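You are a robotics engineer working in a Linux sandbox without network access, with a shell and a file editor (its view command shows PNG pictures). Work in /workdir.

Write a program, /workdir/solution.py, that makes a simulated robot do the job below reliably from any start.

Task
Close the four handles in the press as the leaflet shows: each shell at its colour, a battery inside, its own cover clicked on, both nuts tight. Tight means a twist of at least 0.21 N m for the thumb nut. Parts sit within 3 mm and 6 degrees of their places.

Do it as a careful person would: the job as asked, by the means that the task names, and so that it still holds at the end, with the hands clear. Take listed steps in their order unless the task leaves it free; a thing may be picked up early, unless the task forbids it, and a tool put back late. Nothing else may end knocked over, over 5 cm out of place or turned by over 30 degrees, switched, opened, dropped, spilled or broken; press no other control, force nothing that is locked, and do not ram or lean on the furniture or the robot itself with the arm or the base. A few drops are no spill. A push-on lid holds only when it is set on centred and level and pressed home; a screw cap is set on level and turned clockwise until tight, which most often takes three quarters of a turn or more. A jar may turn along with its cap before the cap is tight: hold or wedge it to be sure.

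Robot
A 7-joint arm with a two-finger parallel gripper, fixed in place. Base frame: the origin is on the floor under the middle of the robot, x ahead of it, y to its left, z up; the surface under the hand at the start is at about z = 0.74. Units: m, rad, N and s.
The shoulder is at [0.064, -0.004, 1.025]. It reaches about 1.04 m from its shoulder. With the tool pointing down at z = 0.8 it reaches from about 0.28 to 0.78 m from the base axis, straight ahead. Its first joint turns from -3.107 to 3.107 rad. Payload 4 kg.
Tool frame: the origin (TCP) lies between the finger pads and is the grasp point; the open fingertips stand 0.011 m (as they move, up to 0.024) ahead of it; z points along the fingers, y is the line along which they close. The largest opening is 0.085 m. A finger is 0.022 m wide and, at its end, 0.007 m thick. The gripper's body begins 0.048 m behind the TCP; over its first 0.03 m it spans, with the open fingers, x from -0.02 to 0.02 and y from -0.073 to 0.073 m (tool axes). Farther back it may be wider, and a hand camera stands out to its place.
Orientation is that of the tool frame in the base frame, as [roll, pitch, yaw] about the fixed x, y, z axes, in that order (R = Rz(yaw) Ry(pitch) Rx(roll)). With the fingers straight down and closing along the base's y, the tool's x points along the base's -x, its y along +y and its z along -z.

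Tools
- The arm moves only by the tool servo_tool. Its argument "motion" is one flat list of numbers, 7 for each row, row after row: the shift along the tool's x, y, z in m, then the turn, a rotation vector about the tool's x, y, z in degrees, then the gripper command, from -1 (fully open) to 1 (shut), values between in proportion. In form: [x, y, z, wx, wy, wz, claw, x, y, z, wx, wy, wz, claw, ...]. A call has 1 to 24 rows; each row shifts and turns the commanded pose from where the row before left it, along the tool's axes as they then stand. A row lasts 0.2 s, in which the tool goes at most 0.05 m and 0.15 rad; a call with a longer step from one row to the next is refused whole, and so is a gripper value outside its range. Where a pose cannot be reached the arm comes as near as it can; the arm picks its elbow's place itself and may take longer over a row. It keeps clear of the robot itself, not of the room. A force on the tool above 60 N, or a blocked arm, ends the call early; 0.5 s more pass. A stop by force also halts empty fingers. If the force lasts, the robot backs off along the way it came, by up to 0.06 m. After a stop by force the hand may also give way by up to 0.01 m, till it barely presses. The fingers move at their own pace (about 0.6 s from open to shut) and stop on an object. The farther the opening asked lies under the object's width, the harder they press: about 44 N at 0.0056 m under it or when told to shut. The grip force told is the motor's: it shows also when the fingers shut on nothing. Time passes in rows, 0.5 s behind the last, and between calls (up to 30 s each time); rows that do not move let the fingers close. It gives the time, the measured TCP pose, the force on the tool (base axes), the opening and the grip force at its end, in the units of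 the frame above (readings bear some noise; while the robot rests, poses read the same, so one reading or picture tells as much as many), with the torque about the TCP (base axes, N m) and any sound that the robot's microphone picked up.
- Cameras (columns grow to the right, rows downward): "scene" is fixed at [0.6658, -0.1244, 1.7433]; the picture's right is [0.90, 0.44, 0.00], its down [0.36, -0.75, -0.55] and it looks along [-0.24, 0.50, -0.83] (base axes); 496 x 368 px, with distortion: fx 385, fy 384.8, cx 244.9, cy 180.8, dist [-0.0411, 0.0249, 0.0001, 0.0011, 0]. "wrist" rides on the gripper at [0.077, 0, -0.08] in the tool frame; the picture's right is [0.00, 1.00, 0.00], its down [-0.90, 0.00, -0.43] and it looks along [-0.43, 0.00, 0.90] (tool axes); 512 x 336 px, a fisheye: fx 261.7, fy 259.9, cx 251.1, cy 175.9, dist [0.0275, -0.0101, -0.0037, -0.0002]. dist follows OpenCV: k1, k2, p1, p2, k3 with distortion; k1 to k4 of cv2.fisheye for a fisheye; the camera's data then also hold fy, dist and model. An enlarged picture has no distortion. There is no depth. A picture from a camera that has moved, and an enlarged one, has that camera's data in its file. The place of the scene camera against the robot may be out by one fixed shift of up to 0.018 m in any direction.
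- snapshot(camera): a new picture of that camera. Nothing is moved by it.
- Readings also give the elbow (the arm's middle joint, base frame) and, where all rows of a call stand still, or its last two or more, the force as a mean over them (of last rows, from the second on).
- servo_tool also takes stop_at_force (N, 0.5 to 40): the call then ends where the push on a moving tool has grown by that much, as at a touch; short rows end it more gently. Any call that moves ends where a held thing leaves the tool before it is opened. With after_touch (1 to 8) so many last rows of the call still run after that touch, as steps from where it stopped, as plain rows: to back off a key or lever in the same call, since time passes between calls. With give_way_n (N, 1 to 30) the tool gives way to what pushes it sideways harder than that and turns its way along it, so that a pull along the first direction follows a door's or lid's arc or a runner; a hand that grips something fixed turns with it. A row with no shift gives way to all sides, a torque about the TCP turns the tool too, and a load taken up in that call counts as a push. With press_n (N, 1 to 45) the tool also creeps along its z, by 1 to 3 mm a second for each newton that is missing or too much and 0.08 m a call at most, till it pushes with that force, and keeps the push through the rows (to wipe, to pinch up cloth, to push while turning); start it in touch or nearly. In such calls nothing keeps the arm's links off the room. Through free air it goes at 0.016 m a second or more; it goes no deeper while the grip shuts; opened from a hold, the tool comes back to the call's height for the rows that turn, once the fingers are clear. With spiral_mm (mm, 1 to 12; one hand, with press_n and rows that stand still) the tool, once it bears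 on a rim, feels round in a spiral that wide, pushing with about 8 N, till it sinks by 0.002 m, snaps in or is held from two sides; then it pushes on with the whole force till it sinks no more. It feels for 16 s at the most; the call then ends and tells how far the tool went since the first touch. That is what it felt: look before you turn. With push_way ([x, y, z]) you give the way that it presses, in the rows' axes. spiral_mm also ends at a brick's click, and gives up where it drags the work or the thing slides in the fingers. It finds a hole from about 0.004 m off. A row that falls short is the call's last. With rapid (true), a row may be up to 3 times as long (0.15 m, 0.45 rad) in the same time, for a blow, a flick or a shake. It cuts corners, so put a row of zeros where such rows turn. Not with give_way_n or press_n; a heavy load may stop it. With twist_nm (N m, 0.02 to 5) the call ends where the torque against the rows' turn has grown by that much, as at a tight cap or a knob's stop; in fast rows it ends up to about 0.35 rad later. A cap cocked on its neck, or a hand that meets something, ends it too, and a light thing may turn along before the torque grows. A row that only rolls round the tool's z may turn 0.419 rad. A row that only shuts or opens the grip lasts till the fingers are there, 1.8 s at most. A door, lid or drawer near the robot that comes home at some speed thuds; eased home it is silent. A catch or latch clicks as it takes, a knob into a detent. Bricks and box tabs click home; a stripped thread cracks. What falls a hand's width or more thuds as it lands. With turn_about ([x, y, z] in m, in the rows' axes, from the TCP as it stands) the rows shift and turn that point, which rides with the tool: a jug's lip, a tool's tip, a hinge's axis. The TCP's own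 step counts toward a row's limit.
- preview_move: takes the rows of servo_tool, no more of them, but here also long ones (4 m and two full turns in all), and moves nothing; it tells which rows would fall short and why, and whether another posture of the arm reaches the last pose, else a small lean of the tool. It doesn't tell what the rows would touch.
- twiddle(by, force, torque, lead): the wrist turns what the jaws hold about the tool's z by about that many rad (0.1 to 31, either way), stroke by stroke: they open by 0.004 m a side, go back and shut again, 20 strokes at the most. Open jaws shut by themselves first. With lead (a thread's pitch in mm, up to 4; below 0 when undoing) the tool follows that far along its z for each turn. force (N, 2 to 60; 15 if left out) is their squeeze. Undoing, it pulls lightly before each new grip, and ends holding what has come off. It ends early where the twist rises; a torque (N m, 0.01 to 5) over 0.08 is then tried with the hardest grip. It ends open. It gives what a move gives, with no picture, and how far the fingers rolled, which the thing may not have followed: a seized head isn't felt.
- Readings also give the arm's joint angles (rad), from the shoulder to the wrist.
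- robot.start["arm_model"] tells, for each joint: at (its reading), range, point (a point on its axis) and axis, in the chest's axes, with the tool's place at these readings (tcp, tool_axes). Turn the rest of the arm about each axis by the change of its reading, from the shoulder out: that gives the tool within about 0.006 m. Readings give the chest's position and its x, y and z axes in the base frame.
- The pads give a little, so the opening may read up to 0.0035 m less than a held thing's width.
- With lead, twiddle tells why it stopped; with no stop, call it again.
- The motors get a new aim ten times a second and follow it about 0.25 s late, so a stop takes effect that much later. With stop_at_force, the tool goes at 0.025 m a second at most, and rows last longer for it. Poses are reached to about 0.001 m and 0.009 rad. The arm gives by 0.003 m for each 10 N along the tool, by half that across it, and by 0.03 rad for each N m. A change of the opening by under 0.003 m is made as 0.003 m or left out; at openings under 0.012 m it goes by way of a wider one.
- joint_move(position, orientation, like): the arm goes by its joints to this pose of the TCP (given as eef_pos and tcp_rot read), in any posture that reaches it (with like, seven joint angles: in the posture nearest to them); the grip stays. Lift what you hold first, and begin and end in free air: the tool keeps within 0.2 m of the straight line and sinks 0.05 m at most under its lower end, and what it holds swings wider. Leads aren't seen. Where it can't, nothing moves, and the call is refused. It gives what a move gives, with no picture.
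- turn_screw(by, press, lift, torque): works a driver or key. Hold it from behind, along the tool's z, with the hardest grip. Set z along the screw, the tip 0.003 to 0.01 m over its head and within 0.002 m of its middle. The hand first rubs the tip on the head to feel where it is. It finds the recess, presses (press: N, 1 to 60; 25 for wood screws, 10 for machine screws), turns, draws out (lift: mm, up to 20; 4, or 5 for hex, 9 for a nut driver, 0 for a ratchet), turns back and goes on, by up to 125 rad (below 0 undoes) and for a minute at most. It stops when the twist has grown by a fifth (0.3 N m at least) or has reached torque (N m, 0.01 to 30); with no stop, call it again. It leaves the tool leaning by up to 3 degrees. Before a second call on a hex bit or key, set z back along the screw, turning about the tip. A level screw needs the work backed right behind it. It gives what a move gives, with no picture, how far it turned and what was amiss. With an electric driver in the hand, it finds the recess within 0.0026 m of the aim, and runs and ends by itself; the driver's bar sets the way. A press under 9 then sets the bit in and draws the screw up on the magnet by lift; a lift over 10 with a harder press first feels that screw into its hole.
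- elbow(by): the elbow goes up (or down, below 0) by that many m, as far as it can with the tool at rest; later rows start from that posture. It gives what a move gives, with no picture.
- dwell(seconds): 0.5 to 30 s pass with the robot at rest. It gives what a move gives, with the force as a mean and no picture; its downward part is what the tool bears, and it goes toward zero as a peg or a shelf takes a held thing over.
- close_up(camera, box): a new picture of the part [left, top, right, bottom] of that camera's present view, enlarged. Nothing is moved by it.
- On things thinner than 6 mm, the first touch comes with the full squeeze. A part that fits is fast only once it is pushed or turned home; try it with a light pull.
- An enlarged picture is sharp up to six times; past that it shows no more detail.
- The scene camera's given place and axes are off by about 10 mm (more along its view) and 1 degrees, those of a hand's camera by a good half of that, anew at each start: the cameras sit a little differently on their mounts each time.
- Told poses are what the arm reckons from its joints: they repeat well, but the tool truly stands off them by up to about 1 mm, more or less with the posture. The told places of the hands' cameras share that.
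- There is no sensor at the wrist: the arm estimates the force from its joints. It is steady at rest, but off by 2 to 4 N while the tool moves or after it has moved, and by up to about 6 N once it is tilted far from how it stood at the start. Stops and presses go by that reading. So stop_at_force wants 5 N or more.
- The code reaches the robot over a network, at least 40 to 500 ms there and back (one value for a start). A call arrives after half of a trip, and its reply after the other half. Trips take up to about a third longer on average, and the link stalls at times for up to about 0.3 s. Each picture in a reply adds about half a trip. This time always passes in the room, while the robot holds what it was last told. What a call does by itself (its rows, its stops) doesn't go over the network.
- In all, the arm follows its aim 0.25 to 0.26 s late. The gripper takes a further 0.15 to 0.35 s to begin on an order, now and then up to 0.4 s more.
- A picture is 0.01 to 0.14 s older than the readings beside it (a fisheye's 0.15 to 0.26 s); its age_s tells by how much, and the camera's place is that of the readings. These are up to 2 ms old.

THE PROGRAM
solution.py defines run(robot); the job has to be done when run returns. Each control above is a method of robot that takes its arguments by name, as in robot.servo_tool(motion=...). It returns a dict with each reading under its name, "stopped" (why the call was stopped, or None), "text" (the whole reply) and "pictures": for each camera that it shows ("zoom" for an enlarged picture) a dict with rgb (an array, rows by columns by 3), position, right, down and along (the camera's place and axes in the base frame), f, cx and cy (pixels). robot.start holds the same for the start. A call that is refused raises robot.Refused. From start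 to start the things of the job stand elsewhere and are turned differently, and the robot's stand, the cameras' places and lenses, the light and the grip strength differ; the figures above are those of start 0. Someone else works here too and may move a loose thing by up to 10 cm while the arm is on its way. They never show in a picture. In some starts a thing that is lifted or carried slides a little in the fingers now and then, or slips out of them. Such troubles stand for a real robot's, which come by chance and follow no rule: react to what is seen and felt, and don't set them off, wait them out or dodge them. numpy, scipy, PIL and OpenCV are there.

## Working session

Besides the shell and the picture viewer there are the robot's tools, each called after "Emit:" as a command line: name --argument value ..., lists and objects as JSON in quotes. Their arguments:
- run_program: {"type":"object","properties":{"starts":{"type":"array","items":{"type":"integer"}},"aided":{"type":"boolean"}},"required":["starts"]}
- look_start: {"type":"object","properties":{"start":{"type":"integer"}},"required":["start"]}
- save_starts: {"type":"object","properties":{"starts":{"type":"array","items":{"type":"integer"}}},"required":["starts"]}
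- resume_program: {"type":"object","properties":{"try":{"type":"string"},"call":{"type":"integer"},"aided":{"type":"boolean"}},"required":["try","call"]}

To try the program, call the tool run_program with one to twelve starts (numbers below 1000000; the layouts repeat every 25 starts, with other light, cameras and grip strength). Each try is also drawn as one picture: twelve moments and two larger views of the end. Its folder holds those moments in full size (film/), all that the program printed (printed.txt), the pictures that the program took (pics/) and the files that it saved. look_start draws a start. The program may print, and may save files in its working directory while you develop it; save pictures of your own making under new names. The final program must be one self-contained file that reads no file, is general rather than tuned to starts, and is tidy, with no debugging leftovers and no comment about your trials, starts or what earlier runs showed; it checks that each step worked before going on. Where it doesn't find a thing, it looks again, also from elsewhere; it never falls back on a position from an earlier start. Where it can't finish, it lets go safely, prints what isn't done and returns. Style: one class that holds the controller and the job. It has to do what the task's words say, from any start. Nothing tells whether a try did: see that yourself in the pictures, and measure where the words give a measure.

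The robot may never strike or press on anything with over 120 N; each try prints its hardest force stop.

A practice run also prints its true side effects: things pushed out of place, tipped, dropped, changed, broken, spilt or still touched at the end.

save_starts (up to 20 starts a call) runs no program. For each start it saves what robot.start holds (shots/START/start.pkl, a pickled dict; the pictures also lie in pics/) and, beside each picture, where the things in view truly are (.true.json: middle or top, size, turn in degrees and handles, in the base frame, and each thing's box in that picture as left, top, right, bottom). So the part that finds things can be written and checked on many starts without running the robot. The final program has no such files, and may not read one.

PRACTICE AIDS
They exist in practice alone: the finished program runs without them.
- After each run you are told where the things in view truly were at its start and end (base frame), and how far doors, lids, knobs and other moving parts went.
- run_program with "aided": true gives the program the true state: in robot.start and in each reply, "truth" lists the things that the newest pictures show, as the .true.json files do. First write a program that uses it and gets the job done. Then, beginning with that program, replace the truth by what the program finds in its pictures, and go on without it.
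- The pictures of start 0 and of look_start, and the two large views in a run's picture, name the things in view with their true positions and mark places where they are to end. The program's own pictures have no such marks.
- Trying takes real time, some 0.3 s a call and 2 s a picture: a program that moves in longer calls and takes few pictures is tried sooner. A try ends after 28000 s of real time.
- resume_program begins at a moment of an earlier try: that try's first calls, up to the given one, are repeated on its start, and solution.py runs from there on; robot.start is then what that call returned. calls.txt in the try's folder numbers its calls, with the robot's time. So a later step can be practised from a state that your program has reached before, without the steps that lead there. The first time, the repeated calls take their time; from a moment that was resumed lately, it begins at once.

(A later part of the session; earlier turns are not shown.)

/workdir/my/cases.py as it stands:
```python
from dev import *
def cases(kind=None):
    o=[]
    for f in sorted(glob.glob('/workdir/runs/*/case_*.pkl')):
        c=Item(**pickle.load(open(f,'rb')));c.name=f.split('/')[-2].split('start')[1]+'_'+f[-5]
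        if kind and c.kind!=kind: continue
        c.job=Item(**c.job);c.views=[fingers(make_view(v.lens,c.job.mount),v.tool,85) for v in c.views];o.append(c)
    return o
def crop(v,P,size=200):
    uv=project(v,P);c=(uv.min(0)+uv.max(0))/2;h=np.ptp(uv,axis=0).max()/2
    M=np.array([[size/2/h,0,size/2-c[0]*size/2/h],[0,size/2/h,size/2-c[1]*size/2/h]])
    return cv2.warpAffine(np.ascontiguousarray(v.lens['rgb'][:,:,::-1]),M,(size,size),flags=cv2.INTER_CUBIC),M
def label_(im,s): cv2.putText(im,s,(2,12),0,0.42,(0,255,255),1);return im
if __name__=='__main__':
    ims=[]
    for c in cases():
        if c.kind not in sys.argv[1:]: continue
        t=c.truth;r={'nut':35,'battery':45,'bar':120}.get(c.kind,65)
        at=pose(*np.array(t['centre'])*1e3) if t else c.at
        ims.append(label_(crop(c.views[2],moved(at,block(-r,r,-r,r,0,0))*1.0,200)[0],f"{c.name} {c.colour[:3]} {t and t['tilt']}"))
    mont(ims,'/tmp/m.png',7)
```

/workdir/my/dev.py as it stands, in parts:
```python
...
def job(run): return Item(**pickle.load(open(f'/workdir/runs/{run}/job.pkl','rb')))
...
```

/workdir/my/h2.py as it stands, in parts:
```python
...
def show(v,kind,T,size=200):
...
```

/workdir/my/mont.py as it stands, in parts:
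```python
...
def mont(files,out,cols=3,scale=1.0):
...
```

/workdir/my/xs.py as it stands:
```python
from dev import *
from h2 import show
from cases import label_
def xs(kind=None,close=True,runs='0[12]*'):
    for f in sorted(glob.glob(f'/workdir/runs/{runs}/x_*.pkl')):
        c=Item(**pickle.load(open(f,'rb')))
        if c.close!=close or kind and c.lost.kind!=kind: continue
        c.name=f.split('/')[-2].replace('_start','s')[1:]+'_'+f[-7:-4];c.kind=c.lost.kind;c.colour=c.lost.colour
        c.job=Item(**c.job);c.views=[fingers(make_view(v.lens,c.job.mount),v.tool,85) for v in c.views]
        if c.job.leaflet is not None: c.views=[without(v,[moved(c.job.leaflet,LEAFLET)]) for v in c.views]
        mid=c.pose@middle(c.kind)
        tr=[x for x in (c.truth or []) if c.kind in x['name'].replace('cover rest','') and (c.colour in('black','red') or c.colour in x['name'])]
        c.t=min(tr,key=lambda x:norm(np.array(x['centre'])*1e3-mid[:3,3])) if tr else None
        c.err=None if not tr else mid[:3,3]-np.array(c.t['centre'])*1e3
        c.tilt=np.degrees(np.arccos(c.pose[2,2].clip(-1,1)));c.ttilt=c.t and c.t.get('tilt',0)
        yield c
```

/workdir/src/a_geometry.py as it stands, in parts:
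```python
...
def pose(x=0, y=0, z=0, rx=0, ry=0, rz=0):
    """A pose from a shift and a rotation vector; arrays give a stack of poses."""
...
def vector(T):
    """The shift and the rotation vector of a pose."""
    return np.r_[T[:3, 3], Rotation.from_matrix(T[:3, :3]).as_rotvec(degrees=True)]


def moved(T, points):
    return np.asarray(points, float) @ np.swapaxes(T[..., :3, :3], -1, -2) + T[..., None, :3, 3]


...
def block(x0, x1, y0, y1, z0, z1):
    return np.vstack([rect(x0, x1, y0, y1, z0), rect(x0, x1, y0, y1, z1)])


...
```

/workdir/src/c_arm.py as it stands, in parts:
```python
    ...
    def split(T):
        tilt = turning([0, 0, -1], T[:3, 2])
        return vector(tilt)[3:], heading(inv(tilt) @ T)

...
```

Emit:
run_program --starts '[100,101,102,103,104,105,106,107,108,109,110,111]' --aided true

```text
start 100: the program crashed; ended at 198 s after 66 calls; force stops 0; side effects: none; picture: runs/020_start100/film.png
truly, at the start (base frame, m): pink handle shell middle [0.37, 0.768, 0.754], turned 104.0 degrees; battery pack middle [0.279, 0.455, 0.752], turned 18.0 degrees; green handle shell middle [0.215, 0.639, 0.754], turned 34.0 degrees; battery pack middle [0.332, 0.409, 0.752], turned 53.0 degrees; yellow handle shell middle [0.227, 0.833, 0.754], turned 105.0 degrees; battery pack middle [0.402, 0.368, 0.752], turned -133.0 degrees; blue handle shell middle [0.127, 0.551, 0.754], turned -88.0 degrees; battery pack middle [0.465, 0.281, 0.752], turned 61.0 degrees; clamp bar middle [0.276, 0.317, 0.748], turned -46.0 degrees; pink handle cover middle [0.58, 0.158, 0.756], turned 45.0 degrees; green handle cover middle [0.683, 0.259, 0.756], turned 45.0 degrees; yellow handle cover middle [0.527, 0.212, 0.756], turned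 45.0 degrees; blue handle cover middle [0.629, 0.313, 0.756], turned 45.0 degrees; thumb nut middle [0.115, 0.748, 0.748], turned -132.0 degrees; thumb nut middle [0.88, 0.255, 0.748], turned 2.0 degrees
truly, at the end (base frame, m): pink handle shell middle [0.37, 0.768, 0.754], turned 104.0 degrees; battery pack middle [0.279, 0.455, 0.752], turned 18.0 degrees; green handle shell middle [0.43, 0.508, 0.768], turned 44.0 degrees; battery pack middle [0.332, 0.409, 0.752], turned 53.0 degrees; yellow handle shell middle [0.227, 0.833, 0.754], turned 105.0 degrees; battery pack middle [0.402, 0.368, 0.752], turned -133.0 degrees; blue handle shell middle [0.129, 0.554, 0.754], turned -94.0 degrees; battery pack middle [0.465, 0.281, 0.752], turned 61.0 degrees; clamp bar middle [0.276, 0.317, 0.748], turned -46.0 degrees; pink handle cover middle [0.58, 0.158, 0.756], turned 45.0 degrees; green handle cover middle [0.683, 0.259, 0.756], turned 45.0 degrees; yellow handle cover middle [0.527, 0.212, 0.756], turned 45.0 degrees; blue handle cover middle [0.629, 0.313, 0.756], turned 45.0 degrees; thumb nut middle [0.115, 0.748, 0.748], turned -132.0 degrees
ne 1348, in hunt
    self.take_note(thing)
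    ~~~~~~~~~~~~~~^^^^^^^
  File "solution.py", line 1931, in g
    elif name in ('take_note', 'forget'): L(name, _s(a[0]))
                                                  ~~^^^^^^
  File "solution.py", line 1851, in _s
    if hasattr(x, 'kind'): return f'<{x.colour} {x.kind} {getattr(x, "state", "lost")}{" tumbled" * getattr(x, "tumbled", 0)} {_rel(x.pose)}>'
                                                                                       ~~~~~~~~~~~^~~~~~~~~~~~~~~~~~~~~~~~~~
TypeError: can't multiply sequence by non-int of type 'numpy.bool'

Traceback (most recent call last):
  File "solution.py", line 1972, in run
    for t in job.things: L(_s(t))
                           ~~^^^
  File "solution.py", line 1851, in _s
    if hasattr(x, 'kind'): return f'<{x.colour} {x.kind} {getattr(x, "state", "lost")}{" tumbled" * getattr(x, "tumbled", 0)} {_rel(x.pose)}>'
                                                                                       ~~~~~~~~~~~^~~~~~~~~~~~~~~~~~~~~~~~~~
TypeError: can't multiply sequence by non-int of type 'numpy.bool'

start 101: the program crashed; ended at 333 s after 112 calls; force stops 0; side effects: none; picture: runs/020_start101/film.png
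truly, at the start (base frame, m): pink handle shell middle [0.252, 0.599, 0.754], turned 29.0 degrees; battery pack middle [0.248, 0.421, 0.752], turned -26.0 degrees; green handle shell middle [0.165, 0.488, 0.754], turned -77.0 degrees; battery pack middle [0.324, 0.382, 0.752], turned 53.0 degrees; yellow handle shell middle [0.252, 0.735, 0.754], turned 62.0 degrees; battery pack middle [0.383, 0.324, 0.752], turned 47.0 degrees; blue handle shell middle [0.077, 0.662, 0.754], turned 166.0 degrees; battery pack middle [0.455, 0.217, 0.752], turned -59.0 degrees; clamp bar middle [0.19, 0.344, 0.748], turned -43.0 degrees; pink handle cover middle [0.597, 0.126, 0.756], turned 43.0 degrees; green handle cover middle [0.702, 0.224, 0.756], turned 43.0 degrees; yellow handle cover middle [0.545, 0.182, 0.756], turned 43.0 degrees; blue handle cover middle [0.65, 0.28, 0.756], turned 43.0 degrees; thumb nut middle [0.141, 0.763, 0.748], turned -151.0 degrees; thumb nut middle [0.609, 0.008, 0.748], turned 14.0 degrees; cover rest middle [0.625, 0.204, 0.746], turned -47.0 degrees
truly, at the end (base frame, m): pink handle shell middle [0.257, 0.585, 0.754], turned 46.0 degrees; battery pack middle [0.248, 0.421, 0.752], turned -26.0 degrees; green handle shell middle [0.43, 0.437, 0.768], turned 45.0 degrees; battery pack middle [0.324, 0.382, 0.752], turned 53.0 degrees; yellow handle shell middle [0.479, 0.388, 0.768], turned 45.0 degrees; battery pack middle [0.383, 0.324, 0.752], turned 47.0 degrees; blue handle shell middle [0.077, 0.662, 0.754], turned 166.0 degrees; battery pack middle [0.455, 0.217, 0.752], turned -59.0 degrees; clamp bar middle [0.19, 0.344, 0.748], turned -43.0 degrees; pink handle cover middle [0.597, 0.126, 0.756], turned 43.0 degrees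; green handle cover middle [0.702, 0.224, 0.756], turned 43.0 degrees; yellow handle cover middle [0.545, 0.182, 0.756], turned 43.0 degrees; blue handle cover middle [0.65, 0.28, 0.756], turned 43.0 degrees; thumb nut middle [0.141, 0.763, 0.748], turned -151.0 degrees; thumb nut middle [0.609, 0.008, 0.748], turned 14.0 degrees; leaflet middle [0.563, 0.629, 0.873], turned -50.0 degrees
ne 1348, in hunt
    self.take_note(thing)
    ~~~~~~~~~~~~~~^^^^^^^
  File "solution.py", line 1931, in g
    elif name in ('take_note', 'forget'): L(name, _s(a[0]))
                                                  ~~^^^^^^
  File "solution.py", line 1851, in _s
    if hasattr(x, 'kind'): return f'<{x.colour} {x.kind} {getattr(x, "state", "lost")}{" tumbled" * getattr(x, "tumbled", 0)} {_rel(x.pose)}>'
                                                                                       ~~~~~~~~~~~^~~~~~~~~~~~~~~~~~~~~~~~~~
TypeError: can't multiply sequence by non-int of type 'numpy.bool'

Traceback (most recent call last):
  File "solution.py", line 1972, in run
    for t in job.things: L(_s(t))
                           ~~^^^
  File "solution.py", line 1851, in _s
    if hasattr(x, 'kind'): return f'<{x.colour} {x.kind} {getattr(x, "state", "lost")}{" tumbled" * getattr(x, "tumbled", 0)} {_rel(x.pose)}>'
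                                                                                       ~~~~~~~~~~~^~~~~~~~~~~~~~~~~~~~~~~~~~
TypeError: can't multiply sequence by non-int of type 'numpy.bool'

start 102: the program ran to its end; ended at 1199 s after 407 calls; force stops 0; side effects: none; picture: runs/020_start102/film.png
truly, at the start (base frame, m): pink handle shell middle [0.659, 0.218, 0.754], turned 84.0 degrees; battery pack middle [0.449, -0.097, 0.752], turned 90.0 degrees; green handle shell middle [0.458, 0.271, 0.754], turned -96.0 degrees; battery pack middle [0.447, 0.095, 0.752], turned 54.0 degrees; yellow handle shell middle [0.578, 0.391, 0.754], turned 109.0 degrees; battery pack middle [0.43, 0.016, 0.752], turned -75.0 degrees; blue handle shell middle [0.371, 0.409, 0.754], turned -171.0 degrees; battery pack middle [0.383, -0.401, 0.752], turned 147.0 degrees; clamp bar middle [0.357, 0.012, 0.748], turned 97.0 degrees; pink handle cover middle [0.467, -0.306, 0.756], turned 2.0 degrees; green handle cover middle [0.611, -0.302, 0.756], turned 2.0 degrees; yellow handle cover middle [0.465, -0.23, 0.756], turned 2.0 degrees; blue handle cover middle [0.608, -0.226, 0.756], turned 2.0 degrees; thumb nut middle [0.499, 0.445, 0.748], turned 176.0 degrees; thumb nut middle [0.532, -0.425, 0.748], turned 78.0 degrees; cover rest middle [0.539, -0.266, 0.746], turned -88.0 degrees
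truly, at the end (base frame, m): pink handle shell middle [0.564, 0.125, 0.767], turned 0.0 degrees; battery pack middle [0.547, -0.015, 0.768], turned -180.0 degrees; green handle shell middle [0.564, 0.055, 0.767], turned 0.0 degrees; yellow handle shell middle [0.564, -0.015, 0.768], turned 0.0 degrees; blue handle shell middle [0.564, -0.085, 0.767], turned 0.0 degrees; clamp bar middle [0.357, 0.012, 0.748], turned 97.0 degrees; pink handle cover middle [0.563, 0.125, 0.784], turned 0.0 degrees; green handle cover middle [0.562, 0.055, 0.784], turned 0.0 degrees; yellow handle cover middle [0.54, -0.049, 0.776], turned 1.0 degrees; blue handle cover middle [0.563, -0.085, 0.784], turned 0.0 degrees; thumb nut middle [0.499, 0.445, 0.748], turned 176.0 degrees; thumb nut middle [0.532, -0.425, 0.748], turned 78.0 degrees; cover rest middle [0.539, -0.266, 0.746], turned -88.0 degrees; leaflet middle [0.814, 0.088, 0.873], turned -86.0 degrees
Stopped, as a cover was not found. Not done: 1 x cover, 1 x bar, 2 x nut

start 103: the program crashed; ended at 325 s after 109 calls; force stops 0; side effects: none; picture: runs/020_start103/film.png
truly, at the start (base frame, m): pink handle shell middle [0.375, 0.588, 0.754], turned -96.0 degrees; battery pack middle [0.184, 0.43, 0.752], turned -134.0 degrees; green handle shell middle [0.281, 0.484, 0.754], turned 12.0 degrees; battery pack middle [0.504, 0.286, 0.752], turned -41.0 degrees; yellow handle shell middle [0.257, 0.657, 0.754], turned 8.0 degrees; battery pack middle [0.377, 0.321, 0.752], turned -60.0 degrees; blue handle shell middle [0.126, 0.555, 0.754], turned -137.0 degrees; battery pack middle [0.545, 0.082, 0.752], turned 145.0 degrees; clamp bar middle [0.371, 0.241, 0.748], turned -42.0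 degrees; pink handle cover middle [0.674, 0.12, 0.756], turned 41.0 degrees; green handle cover middle [0.782, 0.216, 0.756], turned 41.0 degrees; yellow handle cover middle [0.623, 0.178, 0.756], turned 41.0 degrees; blue handle cover middle [0.732, 0.273, 0.756], turned 41.0 degrees; thumb nut middle [0.195, 0.79, 0.748], turned 48.0 degrees; thumb nut middle [0.863, 0.131, 0.748], turned 16.0 degrees
truly, at the end (base frame, m): pink handle shell middle [0.237, 0.575, 0.754], turned 60.0 degrees; battery pack middle [0.184, 0.43, 0.752], turned -134.0 degrees; green handle shell middle [0.501, 0.437, 0.768], turned 45.0 degrees; battery pack middle [0.504, 0.286, 0.752], turned -41.0 degrees; yellow handle shell middle [0.551, 0.388, 0.768], turned 45.0 degrees; battery pack middle [0.377, 0.321, 0.752], turned -60.0 degrees; blue handle shell middle [0.601, 0.338, 0.768], turned 45.0 degrees; battery pack middle [0.545, 0.082, 0.752], turned 145.0 degrees; clamp bar middle [0.371, 0.241, 0.748], turned -42.0 degrees; pink handle cover middle [0.674, 0.12, 0.756], turned 41.0 degrees; green handle cover middle [0.782, 0.216, 0.756], turned 41.0 degrees; yellow handle cover middle [0.623, 0.178, 0.756], turned 41.0 degrees; blue handle cover middle [0.732, 0.273, 0.756], turned 41.0 degrees; thumb nut middle [0.195, 0.79, 0.748], turned 48.0 degrees; thumb nut middle [0.863, 0.131, 0.748], turned 16.0 degrees
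ne 1348, in hunt
    self.take_note(thing)
    ~~~~~~~~~~~~~~^^^^^^^
  File "solution.py", line 1931, in g
    elif name in ('take_note', 'forget'): L(name, _s(a[0]))
                                                  ~~^^^^^^
  File "solution.py", line 1851, in _s
    if hasattr(x, 'kind'): return f'<{x.colour} {x.kind} {getattr(x, "state", "lost")}{" tumbled" * getattr(x, "tumbled", 0)} {_rel(x.pose)}>'
                                                                                       ~~~~~~~~~~~^~~~~~~~~~~~~~~~~~~~~~~~~~
TypeError: can't multiply sequence by non-int of type 'numpy.bool'

Traceback (most recent call last):
  File "solution.py", line 1972, in run
    for t in job.things: L(_s(t))
                           ~~^^^
  File "solution.py", line 1851, in _s
    if hasattr(x, 'kind'): return f'<{x.colour} {x.kind} {getattr(x, "state", "lost")}{" tumbled" * getattr(x, "tumbled", 0)} {_rel(x.pose)}>'
                                                                                       ~~~~~~~~~~~^~~~~~~~~~~~~~~~~~~~~~~~~~
TypeError: can't multiply sequence by non-int of type 'numpy.bool'

start 104: the program crashed; ended at 248 s after 87 calls; force stops 0; side effects: none; picture: runs/020_start104/film.png
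truly, at the start (base frame, m): pink handle shell middle [0.321, 0.664, 0.754], turned 29.0 degrees; battery pack middle [0.071, 0.457, 0.752], turned -75.0 degrees; green handle shell middle [0.159, 0.564, 0.754], turned 45.0 degrees; battery pack middle [0.5, 0.521, 0.752], turned -89.0 degrees; yellow handle shell middle [0.198, 0.725, 0.754], turned -91.0 degrees; battery pack middle [0.443, 0.155, 0.752], turned 69.0 degrees; blue handle shell middle [0.031, 0.686, 0.754], turned -146.0 degrees; battery pack middle [0.562, 0.013, 0.752], turned 136.0 degrees; clamp bar middle [0.277, 0.327, 0.748], turned -36.0 degrees; pink handle cover middle [0.588, 0.177, 0.756], turned 46.0 degrees; green handle cover middle [0.687, 0.28, 0.756], turned 46.0 degrees; yellow handle cover middle [0.533, 0.229, 0.756], turned 46.0 degrees; blue handle cover middle [0.633, 0.333, 0.756], turned 46.0 degrees; thumb nut middle [0.091, 0.758, 0.748], turned -131.0 degrees; cover rest middle [0.611, 0.256, 0.746], turned -44.0 degrees
truly, at the end (base frame, m): pink handle shell middle [0.345, 0.522, 0.768], turned 45.0 degrees; battery pack middle [0.071, 0.457, 0.752], turned -75.0 degrees; green handle shell middle [0.395, 0.473, 0.768], turned 45.0 degrees; battery pack middle [0.5, 0.521, 0.752], turned -89.0 degrees; yellow handle shell middle [0.233, 0.682, 0.754], turned 159.0 degrees; blue handle shell middle [0.494, 0.374, 0.768], turned 45.0 degrees; clamp bar middle [0.277, 0.327, 0.748], turned -36.0 degrees; pink handle cover middle [0.588, 0.177, 0.756], turned 46.0 degrees; green handle cover middle [0.687, 0.28, 0.756], turned 46.0 degrees; thumb nut middle [0.091, 0.758, 0.748], turned -131.0 degrees; leaflet middle [0.615, 0.631, 0.873], turned -45.0 degrees
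ne 1348, in hunt
    self.take_note(thing)
    ~~~~~~~~~~~~~~^^^^^^^
  File "solution.py", line 1931, in g
    elif name in ('take_note', 'forget'): L(name, _s(a[0]))
                                                  ~~^^^^^^
  File "solution.py", line 1851, in _s
    if hasattr(x, 'kind'): return f'<{x.colour} {x.kind} {getattr(x, "state", "lost")}{" tumbled" * getattr(x, "tumbled", 0)} {_rel(x.pose)}>'
                                                                                       ~~~~~~~~~~~^~~~~~~~~~~~~~~~~~~~~~~~~~
TypeError: can't multiply sequence by non-int of type 'numpy.bool'

Traceback (most recent call last):
  File "solution.py", line 1972, in run
    for t in job.things: L(_s(t))
                           ~~^^^
  File "solution.py", line 1851, in _s
    if hasattr(x, 'kind'): return f'<{x.colour} {x.kind} {getattr(x, "state", "lost")}{" tumbled" * getattr(x, "tumbled", 0)} {_rel(x.pose)}>'
                                                                                       ~~~~~~~~~~~^~~~~~~~~~~~~~~~~~~~~~~~~~
TypeError: can't multiply sequence by non-int of type 'numpy.bool'

start 105: the program crashed; ended at 285 s after 92 calls; force stops 0; side effects: none; picture: runs/020_start105/film.png
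truly, at the start (base frame, m): pink handle shell middle [0.332, 0.556, 0.754], turned -17.0 degrees; battery pack middle [0.289, 0.377, 0.752], turned 47.0 degrees; green handle shell middle [0.243, 0.43, 0.754], turned 30.0 degrees; battery pack middle [0.352, 0.327, 0.752], turned 44.0 degrees; yellow handle shell middle [0.184, 0.598, 0.754], turned -57.0 degrees; battery pack middle [0.417, 0.246, 0.752], turned 17.0 degrees; blue handle shell middle [0.149, 0.48, 0.754], turned 54.0 degrees; battery pack middle [0.513, 0.179, 0.752], turned 29.0 degrees; clamp bar middle [0.307, 0.237, 0.748], turned -46.0 degrees; pink handle cover middle [0.594, 0.023, 0.756], turned 43.0 degrees; green handle cover middle [0.699, 0.122, 0.756], turned 43.0 degrees; yellow handle cover middle [0.542, 0.078, 0.756], turned 43.0 degrees; blue handle cover middle [0.646, 0.177, 0.756], turned 43.0 degrees; thumb nut middle [0.062, 0.549, 0.748], turned 76.0 degrees; thumb nut middle [0.769, 0.041, 0.748], turned -101.0 degrees
truly, at the end (base frame, m): pink handle shell middle [0.332, 0.556, 0.754], turned -17.0 degrees; battery pack middle [0.289, 0.377, 0.752], turned 47.0 degrees; green handle shell middle [0.465, 0.401, 0.768], turned 45.0 degrees; battery pack middle [0.352, 0.327, 0.752], turned 44.0 degrees; yellow handle shell middle [0.25, 0.481, 0.754], turned 81.0 degrees; battery pack middle [0.417, 0.246, 0.752], turned 17.0 degrees; blue handle shell middle [0.149, 0.48, 0.754], turned 54.0 degrees; battery pack middle [0.513, 0.179, 0.752], turned 29.0 degrees; clamp bar middle [0.307, 0.237, 0.748], turned -46.0 degrees; pink handle cover middle [0.594, 0.023, 0.756], turned 43.0 degrees; green handle cover middle [0.699, 0.122, 0.756], turned 43.0 degrees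; yellow handle cover middle [0.542, 0.078, 0.756], turned 43.0 degrees; blue handle cover middle [0.646, 0.177, 0.756], turned 43.0 degrees; thumb nut middle [0.062, 0.549, 0.748], turned 76.0 degrees; thumb nut middle [0.769, 0.041, 0.748], turned -101.0 degrees; leaflet middle [0.67, 0.575, 0.873], turned -56.0 degrees
ne 1348, in hunt
    self.take_note(thing)
    ~~~~~~~~~~~~~~^^^^^^^
  File "solution.py", line 1931, in g
    elif name in ('take_note', 'forget'): L(name, _s(a[0]))
                                                  ~~^^^^^^
  File "solution.py", line 1851, in _s
    if hasattr(x, 'kind'): return f'<{x.colour} {x.kind} {getattr(x, "state", "lost")}{" tumbled" * getattr(x, "tumbled", 0)} {_rel(x.pose)}>'
                                                                                       ~~~~~~~~~~~^~~~~~~~~~~~~~~~~~~~~~~~~~
TypeError: can't multiply sequence by non-int of type 'numpy.bool'

Traceback (most recent call last):
  File "solution.py", line 1972, in run
    for t in job.things: L(_s(t))
                           ~~^^^
  File "solution.py", line 1851, in _s
    if hasattr(x, 'kind'): return f'<{x.colour} {x.kind} {getattr(x, "state", "lost")}{" tumbled" * getattr(x, "tumbled", 0)} {_rel(x.pose)}>'
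                                                                                       ~~~~~~~~~~~^~~~~~~~~~~~~~~~~~~~~~~~~~
TypeError: can't multiply sequence by non-int of type 'numpy.bool'

start 106: the program crashed; ended at 430 s after 172 calls; force stops 0; side effects: none; picture: runs/020_start106/film.png
truly, at the start (base frame, m): pink handle shell middle [0.303, 0.492, 0.754], turned 34.0 degrees; battery pack middle [0.065, 0.606, 0.752], turned 161.0 degrees; green handle shell middle [0.252, 0.349, 0.754], turned 174.0 degrees; battery pack middle [0.332, 0.265, 0.752], turned 58.0 degrees; yellow handle shell middle [0.226, 0.629, 0.754], turned 17.0 degrees; battery pack middle [0.414, 0.212, 0.752], turned -69.0 degrees; blue handle shell middle [0.08, 0.476, 0.754], turned 60.0 degrees; battery pack middle [0.478, 0.13, 0.752], turned -36.0 degrees; clamp bar middle [0.349, 0.132, 0.748], turned -44.0 degrees; pink handle cover middle [0.603, 0.01, 0.756], turned 49.0 degrees; green handle cover middle [0.697, 0.12, 0.756], turned 49.0 degrees; yellow handle cover middle [0.546, 0.06, 0.756], turned 49.0 degrees; blue handle cover middle [0.64, 0.169, 0.756], turned 49.0 degrees; thumb nut middle [0.316, 0.686, 0.748], turned -178.0 degrees; thumb nut middle [0.805, 0.03, 0.748], turned -57.0 degrees; cover rest middle [0.622, 0.091, 0.746], turned -41.0 degrees
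truly, at the end (base frame, m): pink handle shell middle [0.38, 0.415, 0.768], turned 45.0 degrees; battery pack middle [0.065, 0.606, 0.752], turned 161.0 degrees; green handle shell middle [0.43, 0.367, 0.768], turned 44.0 degrees; battery pack middle [0.418, 0.355, 0.768], turned 45.0 degrees; yellow handle shell middle [0.48, 0.317, 0.768], turned 45.0 degrees; battery pack middle [0.414, 0.212, 0.752], turned -69.0 degrees; blue handle shell middle [0.529, 0.267, 0.768], turned 45.0 degrees; battery pack middle [0.224, 0.447, 0.759], turned -162.0 degrees; clamp bar middle [0.349, 0.132, 0.748], turned -44.0 degrees; pink handle cover middle [0.603, 0.01, 0.756], turned 49.0 degrees; green handle cover middle [0.697, 0.12, 0.756], turned 49.0 degrees; yellow handle cover middle [0.561, 0.042, 0.756], turned 40.0 degrees; blue handle cover middle [0.64, 0.169, 0.756], turned 49.0 degrees; thumb nut middle [0.316, 0.686, 0.748], turned -178.0 degrees; thumb nut middle [0.805, 0.03, 0.748], turned -57.0 degrees; leaflet middle [0.586, 0.535, 0.873], turned -34.0 degrees
ne 1348, in hunt
    self.take_note(thing)
    ~~~~~~~~~~~~~~^^^^^^^
  File "solution.py", line 1931, in g
    elif name in ('take_note', 'forget'): L(name, _s(a[0]))
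                                                  ~~^^^^^^
  File "solution.py", line 1851, in _s
    if hasattr(x, 'kind'): return f'<{x.colour} {x.kind} {getattr(x, "state", "lost")}{" tumbled" * getattr(x, "tumbled", 0)} {_rel(x.pose)}>'
                                                                                       ~~~~~~~~~~~^~~~~~~~~~~~~~~~~~~~~~~~~~
TypeError: can't multiply sequence by non-int of type 'numpy.bool'

Traceback (most recent call last):
  File "solution.py", line 1972, in run
    for t in job.things: L(_s(t))
                           ~~^^^
  File "solution.py", line 1851, in _s
    if hasattr(x, 'kind'): return f'<{x.colour} {x.kind} {getattr(x, "state", "lost")}{" tumbled" * getattr(x, "tumbled", 0)} {_rel(x.pose)}>'
                                                                                       ~~~~~~~~~~~^~~~~~~~~~~~~~~~~~~~~~~~~~
TypeError: can't multiply sequence by non-int of type 'numpy.bool'

start 107: the program crashed; ended at 335 s after 118 calls; force stops 0; side effects: none; picture: runs/020_start107/film.png
truly, at the start (base frame, m): pink handle shell middle [0.224, 0.624, 0.754], turned -142.0 degrees; battery pack middle [0.158, 0.438, 0.752], turned 46.0 degrees; green handle shell middle [0.117, 0.535, 0.754], turned -18.0 degrees; battery pack middle [0.257, 0.358, 0.752], turned -12.0 degrees; yellow handle shell middle [0.134, 0.776, 0.754], turned -155.0 degrees; battery pack middle [0.356, 0.266, 0.752], turned -118.0 degrees; blue handle shell middle [0.007, 0.579, 0.754], turned 58.0 degrees; battery pack middle [0.356, 0.096, 0.752], turned 48.0 degrees; clamp bar middle [0.184, 0.313, 0.748], turned -40.0 degrees; pink handle cover middle [0.497, 0.114, 0.756], turned 49.0 degrees; green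 handle cover middle [0.591, 0.223, 0.756], turned 49.0 degrees; yellow handle cover middle [0.439, 0.164, 0.756], turned 49.0 degrees; blue handle cover middle [0.534, 0.273, 0.756], turned 49.0 degrees; thumb nut middle [0.071, 0.678, 0.748], turned 55.0 degrees; thumb nut middle [0.605, 0.076, 0.748], turned 12.0 degrees
truly, at the end (base frame, m): pink handle shell middle [0.274, 0.522, 0.768], turned 45.0 degrees; battery pack middle [0.158, 0.438, 0.752], turned 46.0 degrees; green handle shell middle [0.324, 0.472, 0.768], turned 44.0 degrees; battery pack middle [0.257, 0.358, 0.752], turned -12.0 degrees; yellow handle shell middle [0.18, 0.683, 0.754], turned -12.0 degrees; battery pack middle [0.356, 0.266, 0.752], turned -118.0 degrees; blue handle shell middle [0.423, 0.373, 0.768], turned 45.0 degrees; battery pack middle [0.356, 0.096, 0.752], turned 48.0 degrees; clamp bar middle [0.184, 0.313, 0.748], turned -40.0 degrees; pink handle cover middle [0.497, 0.114, 0.756], turned 49.0 degrees; green handle cover middle [0.591, 0.223, 0.756], turned 49.0 degrees; yellow handle cover middle [0.439, 0.164, 0.756], turned 49.0 degrees; blue handle cover middle [0.534, 0.273, 0.756], turned 49.0 degrees; thumb nut middle [0.071, 0.678, 0.748], turned 55.0 degrees; thumb nut middle [0.605, 0.076, 0.748], turned 12.0 degrees; leaflet middle [0.512, 0.589, 0.873], turned -45.0 degrees
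ne 1348, in hunt
    self.take_note(thing)
    ~~~~~~~~~~~~~~^^^^^^^
  File "solution.py", line 1931, in g
    elif name in ('take_note', 'forget'): L(name, _s(a[0]))
                                                  ~~^^^^^^
  File "solution.py", line 1851, in _s
    if hasattr(x, 'kind'): return f'<{x.colour} {x.kind} {getattr(x, "state", "lost")}{" tumbled" * getattr(x, "tumbled", 0)} {_rel(x.pose)}>'
                                                                                       ~~~~~~~~~~~^~~~~~~~~~~~~~~~~~~~~~~~~~
TypeError: can't multiply sequence by non-int of type 'numpy.bool'

Traceback (most recent call last):
  File "solution.py", line 1972, in run
    for t in job.things: L(_s(t))
                           ~~^^^
  File "solution.py", line 1851, in _s
    if hasattr(x, 'kind'): return f'<{x.colour} {x.kind} {getattr(x, "state", "lost")}{" tumbled" * getattr(x, "tumbled", 0)} {_rel(x.pose)}>'
                                                                                       ~~~~~~~~~~~^~~~~~~~~~~~~~~~~~~~~~~~~~
TypeError: can't multiply sequence by non-int of type 'numpy.bool'

start 108: the program crashed; ended at 237 s after 78 calls; force stops 0; side effects: none; picture: runs/020_start108/film.png
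truly, at the start (base frame, m): pink handle shell middle [0.261, 0.629, 0.754], turned 135.0 degrees; battery pack middle [0.296, 0.408, 0.752], turned 56.0 degrees; green handle shell middle [0.231, 0.501, 0.754], turned 110.0 degrees; battery pack middle [0.357, 0.348, 0.752], turned -146.0 degrees; yellow handle shell middle [0.239, 0.758, 0.754], turned 145.0 degrees; battery pack middle [0.414, 0.281, 0.752], turned 101.0 degrees; blue handle shell middle [0.101, 0.529, 0.754], turned 46.0 degrees; battery pack middle [0.677, 0.055, 0.752], turned 100.0 degrees; clamp bar middle [0.28, 0.274, 0.748], turned -50.0 degrees; pink handle cover middle [0.54, 0.097, 0.756], turned 38.0 degrees; green handle cover middle [0.654, 0.185, 0.756], turned 38.0 degrees; yellow handle cover middle [0.494, 0.157, 0.756], turned 38.0 degrees; blue handle cover middle [0.608, 0.245, 0.756], turned 38.0 degrees; thumb nut middle [0.098, 0.647, 0.748], turned 177.0 degrees; thumb nut middle [0.822, 0.154, 0.748], turned 60.0 degrees
truly, at the end (base frame, m): pink handle shell middle [0.261, 0.629, 0.754], turned 135.0 degrees; battery pack middle [0.295, 0.408, 0.752], turned 57.0 degrees; green handle shell middle [0.43, 0.437, 0.768], turned 45.0 degrees; battery pack middle [0.358, 0.345, 0.752], turned -150.0 degrees; yellow handle shell middle [0.239, 0.758, 0.754], turned 145.0 degrees; battery pack middle [0.414, 0.281, 0.752], turned 101.0 degrees; blue handle shell middle [0.223, 0.465, 0.754], turned 90.0 degrees; battery pack middle [0.677, 0.055, 0.752], turned 100.0 degrees; clamp bar middle [0.28, 0.274, 0.748], turned -50.0 degrees; pink handle cover middle [0.54, 0.097, 0.756], turned 38.0 degrees; green handle cover middle [0.654, 0.185, 0.756], turned 38.0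 degrees; yellow handle cover middle [0.494, 0.157, 0.756], turned 38.0 degrees; blue handle cover middle [0.608, 0.245, 0.756], turned 38.0 degrees; thumb nut middle [0.098, 0.647, 0.748], turned 177.0 degrees; thumb nut middle [0.822, 0.154, 0.748], turned 60.0 degrees; leaflet middle [0.602, 0.624, 0.873], turned -36.0 degrees
ne 1348, in hunt
    self.take_note(thing)
    ~~~~~~~~~~~~~~^^^^^^^
  File "solution.py", line 1931, in g
    elif name in ('take_note', 'forget'): L(name, _s(a[0]))
                                                  ~~^^^^^^
  File "solution.py", line 1851, in _s
    if hasattr(x, 'kind'): return f'<{x.colour} {x.kind} {getattr(x, "state", "lost")}{" tumbled" * getattr(x, "tumbled", 0)} {_rel(x.pose)}>'
                                                                                       ~~~~~~~~~~~^~~~~~~~~~~~~~~~~~~~~~~~~~
TypeError: can't multiply sequence by non-int of type 'numpy.bool'

Traceback (most recent call last):
  File "solution.py", line 1972, in run
    for t in job.things: L(_s(t))
                           ~~^^^
  File "solution.py", line 1851, in _s
    if hasattr(x, 'kind'): return f'<{x.colour} {x.kind} {getattr(x, "state", "lost")}{" tumbled" * getattr(x, "tumbled", 0)} {_rel(x.pose)}>'
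                                                                                       ~~~~~~~~~~~^~~~~~~~~~~~~~~~~~~~~~~~~~
TypeError: can't multiply sequence by non-int of type 'numpy.bool'

start 109: the program crashed; ended at 201 s after 65 calls; force stops 0; side effects: none; picture: runs/020_start109/film.png
truly, at the start (base frame, m): pink handle shell middle [0.222, 0.622, 0.754], turned -135.0 degrees; battery pack middle [0.211, 0.467, 0.752], turned 46.0 degrees; green handle shell middle [0.118, 0.563, 0.754], turned 107.0 degrees; battery pack middle [0.265, 0.397, 0.752], turned 38.0 degrees; yellow handle shell middle [0.262, 0.822, 0.754], turned -155.0 degrees; battery pack middle [0.492, 0.533, 0.752], turned 131.0 degrees; blue handle shell middle [0.074, 0.697, 0.754], turned 28.0 degrees; battery pack middle [0.338, 0.329, 0.752], turned -41.0 degrees; clamp bar middle [0.267, 0.291, 0.748], turned -44.0 degrees; pink handle cover middle [0.524, 0.207, 0.756], turned 43.0 degrees; green handle cover middle [0.629, 0.306, 0.756], turned 43.0 degrees; yellow handle cover middle [0.472, 0.263, 0.756], turned 43.0 degrees; blue handle cover middle [0.577, 0.361, 0.756], turned 43.0 degrees; thumb nut middle [0.16, 0.86, 0.748], turned 15.0 degrees; thumb nut middle [0.721, 0.225, 0.748], turned -147.0 degrees; cover rest middle [0.551, 0.285, 0.746], turned -47.0 degrees
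truly, at the end (base frame, m): pink handle shell middle [0.222, 0.622, 0.754], turned -135.0 degrees; battery pack middle [0.211, 0.467, 0.752], turned 46.0 degrees; green handle shell middle [0.138, 0.52, 0.754], turned 90.0 degrees; battery pack middle [0.265, 0.397, 0.752], turned 38.0 degrees; yellow handle shell middle [0.262, 0.822, 0.754], turned -155.0 degrees; battery pack middle [0.492, 0.533, 0.752], turned 131.0 degrees; blue handle shell middle [0.074, 0.697, 0.754], turned 28.0 degrees; battery pack middle [0.338, 0.329, 0.752], turned -41.0 degrees; clamp bar middle [0.267, 0.291, 0.748], turned -44.0 degrees; pink handle cover middle [0.524, 0.207, 0.756], turned 43.0 degrees; green handle cover middle [0.629, 0.306, 0.756], turned 43.0 degrees; yellow handle cover middle [0.472, 0.263, 0.756], turned 43.0 degrees; blue handle cover middle [0.577, 0.361, 0.756], turned 43.0 degrees; thumb nut middle [0.16, 0.86, 0.748], turned 15.0 degrees; thumb nut middle [0.721, 0.225, 0.748], turned -147.0 degrees
ne 1348, in hunt
    self.take_note(thing)
    ~~~~~~~~~~~~~~^^^^^^^
  File "solution.py", line 1931, in g
    elif name in ('take_note', 'forget'): L(name, _s(a[0]))
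                                                  ~~^^^^^^
  File "solution.py", line 1851, in _s
    if hasattr(x, 'kind'): return f'<{x.colour} {x.kind} {getattr(x, "state", "lost")}{" tumbled" * getattr(x, "tumbled", 0)} {_rel(x.pose)}>'
                                                                                       ~~~~~~~~~~~^~~~~~~~~~~~~~~~~~~~~~~~~~
TypeError: can't multiply sequence by non-int of type 'numpy.bool'

Traceback (most recent call last):
  File "solution.py", line 1972, in run
    for t in job.things: L(_s(t))
                           ~~^^^
  File "solution.py", line 1851, in _s
    if hasattr(x, 'kind'): return f'<{x.colour} {x.kind} {getattr(x, "state", "lost")}{" tumbled" * getattr(x, "tumbled", 0)} {_rel(x.pose)}>'
                                                                                       ~~~~~~~~~~~^~~~~~~~~~~~~~~~~~~~~~~~~~
TypeError: can't multiply sequence by non-int of type 'numpy.bool'

start 110: the program crashed; ended at 476 s after 189 calls; force stops 0; side effects: none; picture: runs/020_start110/film.png
truly, at the start (base frame, m): pink handle shell middle [0.374, 0.608, 0.754], turned 48.0 degrees; battery pack middle [0.208, 0.642, 0.752], turned 13.0 degrees; green handle shell middle [0.276, 0.486, 0.754], turned -95.0 degrees; battery pack middle [0.354, 0.388, 0.752], turned 15.0 degrees; yellow handle shell middle [0.415, 0.715, 0.754], turned -60.0 degrees; battery pack middle [0.434, 0.324, 0.752], turned -104.0 degrees; blue handle shell middle [0.117, 0.567, 0.754], turned 114.0 degrees; battery pack middle [0.522, 0.224, 0.752], turned -98.0 degrees; clamp bar middle [0.348, 0.264, 0.748], turned 130.0 degrees; pink handle cover middle [0.663, 0.086, 0.756], turned 45.0 degrees; green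 handle cover middle [0.765, 0.188, 0.756], turned 45.0 degrees; yellow handle cover middle [0.609, 0.14, 0.756], turned 45.0 degrees; blue handle cover middle [0.711, 0.241, 0.756], turned 45.0 degrees; thumb nut middle [0.224, 0.77, 0.748], turned 148.0 degrees; thumb nut middle [0.681, -0.023, 0.748], turned -37.0 degrees
truly, at the end (base frame, m): pink handle shell middle [0.451, 0.487, 0.768], turned 45.0 degrees; battery pack middle [0.454, 0.275, 0.752], turned 44.0 degrees; green handle shell middle [0.5, 0.437, 0.767], turned 45.0 degrees; battery pack middle [0.439, 0.475, 0.768], turned 44.0 degrees; yellow handle shell middle [0.55, 0.386, 0.768], turned 45.0 degrees; battery pack middle [0.488, 0.426, 0.768], turned -135.0 degrees; blue handle shell middle [0.6, 0.338, 0.768], turned 45.0 degrees; battery pack middle [0.589, 0.326, 0.768], turned -135.0 degrees; clamp bar middle [0.348, 0.264, 0.748], turned 130.0 degrees; pink handle cover middle [0.663, 0.086, 0.756], turned 45.0 degrees; green handle cover middle [0.765, 0.188, 0.756], turned 45.0 degrees; yellow handle cover middle [0.609, 0.14, 0.756], turned 45.0 degrees; blue handle cover middle [0.711, 0.241, 0.756], turned 45.0 degrees; thumb nut middle [0.224, 0.77, 0.748], turned 148.0 degrees; thumb nut middle [0.681, -0.023, 0.748], turned -37.0 degrees; cover rest middle [0.688, 0.165, 0.746], turned -45.0 degrees
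ne 1348, in hunt
    self.take_note(thing)
    ~~~~~~~~~~~~~~^^^^^^^
  File "solution.py", line 1931, in g
    elif name in ('take_note', 'forget'): L(name, _s(a[0]))
                                                  ~~^^^^^^
  File "solution.py", line 1851, in _s
    if hasattr(x, 'kind'): return f'<{x.colour} {x.kind} {getattr(x, "state", "lost")}{" tumbled" * getattr(x, "tumbled", 0)} {_rel(x.pose)}>'
                                                                                       ~~~~~~~~~~~^~~~~~~~~~~~~~~~~~~~~~~~~~
TypeError: can't multiply sequence by non-int of type 'numpy.bool'

Traceback (most recent call last):
  File "solution.py", line 1972, in run
    for t in job.things: L(_s(t))
                           ~~^^^
  File "solution.py", line 1851, in _s
    if hasattr(x, 'kind'): return f'<{x.colour} {x.kind} {getattr(x, "state", "lost")}{" tumbled" * getattr(x, "tumbled", 0)} {_rel(x.pose)}>'
                                                                                       ~~~~~~~~~~~^~~~~~~~~~~~~~~~~~~~~~~~~~
TypeError: can't multiply sequence by non-int of type 'numpy.bool'

start 111: the program crashed; ended at 381 s after 146 calls; force stops 0; side effects: none; picture: runs/020_start111/film.png
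truly, at the start (base frame, m): pink handle shell middle [0.325, 0.623, 0.754], turned -150.0 degrees; battery pack middle [0.279, 0.383, 0.752], turned 57.0 degrees; green handle shell middle [0.144, 0.491, 0.754], turned -103.0 degrees; battery pack middle [0.33, 0.33, 0.752], turned 54.0 degrees; yellow handle shell middle [0.218, 0.671, 0.754], turned 32.0 degrees; battery pack middle [0.366, 0.26, 0.752], turned 75.0 degrees; blue handle shell middle [0.032, 0.621, 0.754], turned 110.0 degrees; battery pack middle [0.486, 0.202, 0.752], turned 3.0 degrees; clamp bar middle [0.292, 0.244, 0.748], turned -45.0 degrees; pink handle cover middle [0.627, 0.088, 0.756], turned 44.0 degrees; green handle cover middle [0.731, 0.187, 0.756], turned 44.0 degrees; yellow handle cover middle [0.575, 0.143, 0.756], turned 44.0 degrees; blue handle cover middle [0.679, 0.242, 0.756], turned 44.0 degrees; thumb nut middle [0.073, 0.696, 0.748], turned -52.0 degrees; thumb nut middle [0.713, 0.033, 0.748], turned 94.0 degrees; cover rest middle [0.654, 0.166, 0.746], turned -46.0 degrees
truly, at the end (base frame, m): pink handle shell middle [0.38, 0.486, 0.768], turned 45.0 degrees; battery pack middle [0.266, 0.34, 0.752], turned -105.0 degrees; green handle shell middle [0.43, 0.437, 0.768], turned 44.0 degrees; battery pack middle [0.418, 0.426, 0.768], turned 43.0 degrees; yellow handle shell middle [0.48, 0.388, 0.768], turned 45.0 degrees; battery pack middle [0.366, 0.26, 0.752], turned 75.0 degrees; blue handle shell middle [0.529, 0.338, 0.768], turned 45.0 degrees; battery pack middle [0.486, 0.202, 0.752], turned 3.0 degrees; clamp bar middle [0.292, 0.244, 0.748], turned -45.0 degrees; pink handle cover middle [0.627, 0.088, 0.756], turned 44.0 degrees; green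 handle cover middle [0.731, 0.187, 0.756], turned 44.0 degrees; yellow handle cover middle [0.575, 0.143, 0.756], turned 44.0 degrees; blue handle cover middle [0.679, 0.242, 0.756], turned 44.0 degrees; thumb nut middle [0.073, 0.696, 0.748], turned -52.0 degrees; thumb nut middle [0.713, 0.033, 0.748], turned 94.0 degrees; cover rest middle [0.654, 0.166, 0.746], turned -46.0 degrees
ne 1348, in hunt
    self.take_note(thing)
    ~~~~~~~~~~~~~~^^^^^^^
  File "solution.py", line 1931, in g
    elif name in ('take_note', 'forget'): L(name, _s(a[0]))
                                                  ~~^^^^^^
  File "solution.py", line 1851, in _s
    if hasattr(x, 'kind'): return f'<{x.colour} {x.kind} {getattr(x, "state", "lost")}{" tumbled" * getattr(x, "tumbled", 0)} {_rel(x.pose)}>'
                                                                                       ~~~~~~~~~~~^~~~~~~~~~~~~~~~~~~~~~~~~~
TypeError: can't multiply sequence by non-int of type 'numpy.bool'

Traceback (most recent call last):
  File "solution.py", line 1972, in run
    for t in job.things: L(_s(t))
                           ~~^^^
  File "solution.py", line 1851, in _s
    if hasattr(x, 'kind'): return f'<{x.colour} {x.kind} {getattr(x, "state", "lost")}{" tumbled" * getattr(x, "tumbled", 0)} {_rel(x.pose)}>'
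                                                                                       ~~~~~~~~~~~^~~~~~~~~~~~~~~~~~~~~~~~~~
TypeError: can't multiply sequence by non-int of type 'numpy.bool'
```

```bash
cd /workdir && sed -i 's/" tumbled" \* getattr(x, "tumbled", 0)/" tumbled" * int(getattr(x, "tumbled", 0))/' my/dev_log.py && G='FORCED\|EXAMINE\|untwist' my/ev 020_start102 | tail -n 28 | cut -c1-120; cd my; cat > v1.py <<'E'
from xs import *
from cases import crop
ims=[]
for a in sys.argv[1:]:
  run,n=a.split(':')
  for cl in (True,False):
    for c in xs(runs=run,close=cl):
      if c.name.endswith('_'+n):
        r={'battery':55,'nut':45,'bar':150}.get(c.kind,70)
        at=pose(*np.array(c.t['centre'])*1e3) if c.t and norm(c.err)<60 else pose(*c.pose[:3,3])
        for v in c.views: ims.append(label_(crop(v,moved(at,block(-r,r,-r,r,0,0)),280)[0],c.name))
        ims+=[show(v,c.kind,c.pose,280) for v in c.views[::2]]
        print(c.name,round(c.score,2),vector(inv(c.job.press)@c.pose),c.t)
mont(ims,'/workdir/my/tmp.png',5)
E
```

```text
38 FORCED DROP: it left the tool
46 EXAMINE wide yellow shell score=1.20 [7.6 -35.7 15.4] tilt=8 TRUE err [-1.2 -1.5 0.9] tilt 0
52 EXAMINE close yellow shell score=1.16 [8.9 -35.3 14.5] tilt=10 TRUE err [0.1 -1.1 -0.1] tilt 0
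222 FORCED DROP: it left the tool
230 EXAMINE wide yellow cover score=0.53 [-168.9 -70.1 11.6] tilt=121 TRUE err [-154.8 -2.6 -10.9] tilt 100
236 EXAMINE close yellow cover score=0.17 [-178.2 -44.9 17.5] tilt=89 TRUE err [-164. 22.6 -5. ] tilt 100
242 EXAMINE wide yellow cover score=0.29 [174.9 -75.8 10.6] tilt=87 TRUE err [189.1 -8.8 -11.9] tilt 100
248 EXAMINE wide yellow cover score=0.33 [-176.6 -57.5 24.9] tilt=86 TRUE err [-162.5 10. 2.3] tilt 100
254 EXAMINE wide yellow cover score=0.26 [175.9 185.5 -4. ] tilt=13 TRUE err [190.4 252.4 -26.6] tilt 100
260 EXAMINE wide yellow cover score=0.27 [-210.8 71.7 27.9] tilt=103 TRUE err [-196.5 139.2 5.4] tilt 100
266 EXAMINE wide yellow cover score=0.24 [15.1 -299.1 16.9] tilt=116 TRUE err [28.9 -231.9 -5.6] tilt 100
272 EXAMINE wide yellow cover score=0.26 [89.7 -271. 17.6] tilt=84 TRUE err [103.5 -203.9 -5. ] tilt 100
278 EXAMINE wide yellow cover score=0.15 [-11.3 236.6 39.9] tilt=41 TRUE err [3.3 303.8 17.4] tilt 100
284 EXAMINE wide yellow cover score=0.14 [152.3 221.5 12.2] tilt=94 TRUE err [166.9 288.5 -10.4] tilt 100
344 EXAMINE wide yellow cover score=0.48 [-166.7 -36.1 21.2] tilt=124 TRUE err [-152.5 31.4 -1.4] tilt 100
350 EXAMINE close yellow cover score=0.19 [-181. -23.7 15.6] tilt=88 TRUE err [-166.8 43.8 -6.9] tilt 100
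356 EXAMINE wide yellow cover score=0.25 [176.7 176.4 -4.1] tilt=13 TRUE err [191.2 243.3 -26.7] tilt 100
362 EXAMINE wide yellow cover score=0.24 [167. -31. 23.4] tilt=86 TRUE err [181.2 36. 0.9] tilt 100
368 EXAMINE wide yellow cover score=0.26 [-212. 80.5 27.9] tilt=103 TRUE err [-197.6 148. 5.3] tilt 100
374 EXAMINE wide yellow cover score=0.33 [-176.5 -58.7 24.5] tilt=86 TRUE err [-162.3 8.8 1.9] tilt 100
380 EXAMINE wide yellow cover score=0.36 [-98. -304.4 12.9] tilt=46 TRUE err [-84.2 -237. -9.7] tilt 100
386 EXAMINE close yellow cover score=0.22 [-111. -307.6 16. ] tilt=64 TRUE err [-97.2 -240.2 -6.5] tilt 100
392 EXAMINE wide yellow cover score=0.14 [148.8 245.9 41.3] tilt=94 TRUE err [163.4 312.9 18.8] tilt 100
398 EXAMINE wide yellow cover score=0.15 [-3.9 227.2 32.7] tilt=42 TRUE err [10.7 294.4 10.1] tilt 100
404 EXAMINE wide yellow cover score=0.26 [14.8 -303. 21.3] tilt=110 TRUE err [28.6 -235.8 -1.3] tilt 100
```

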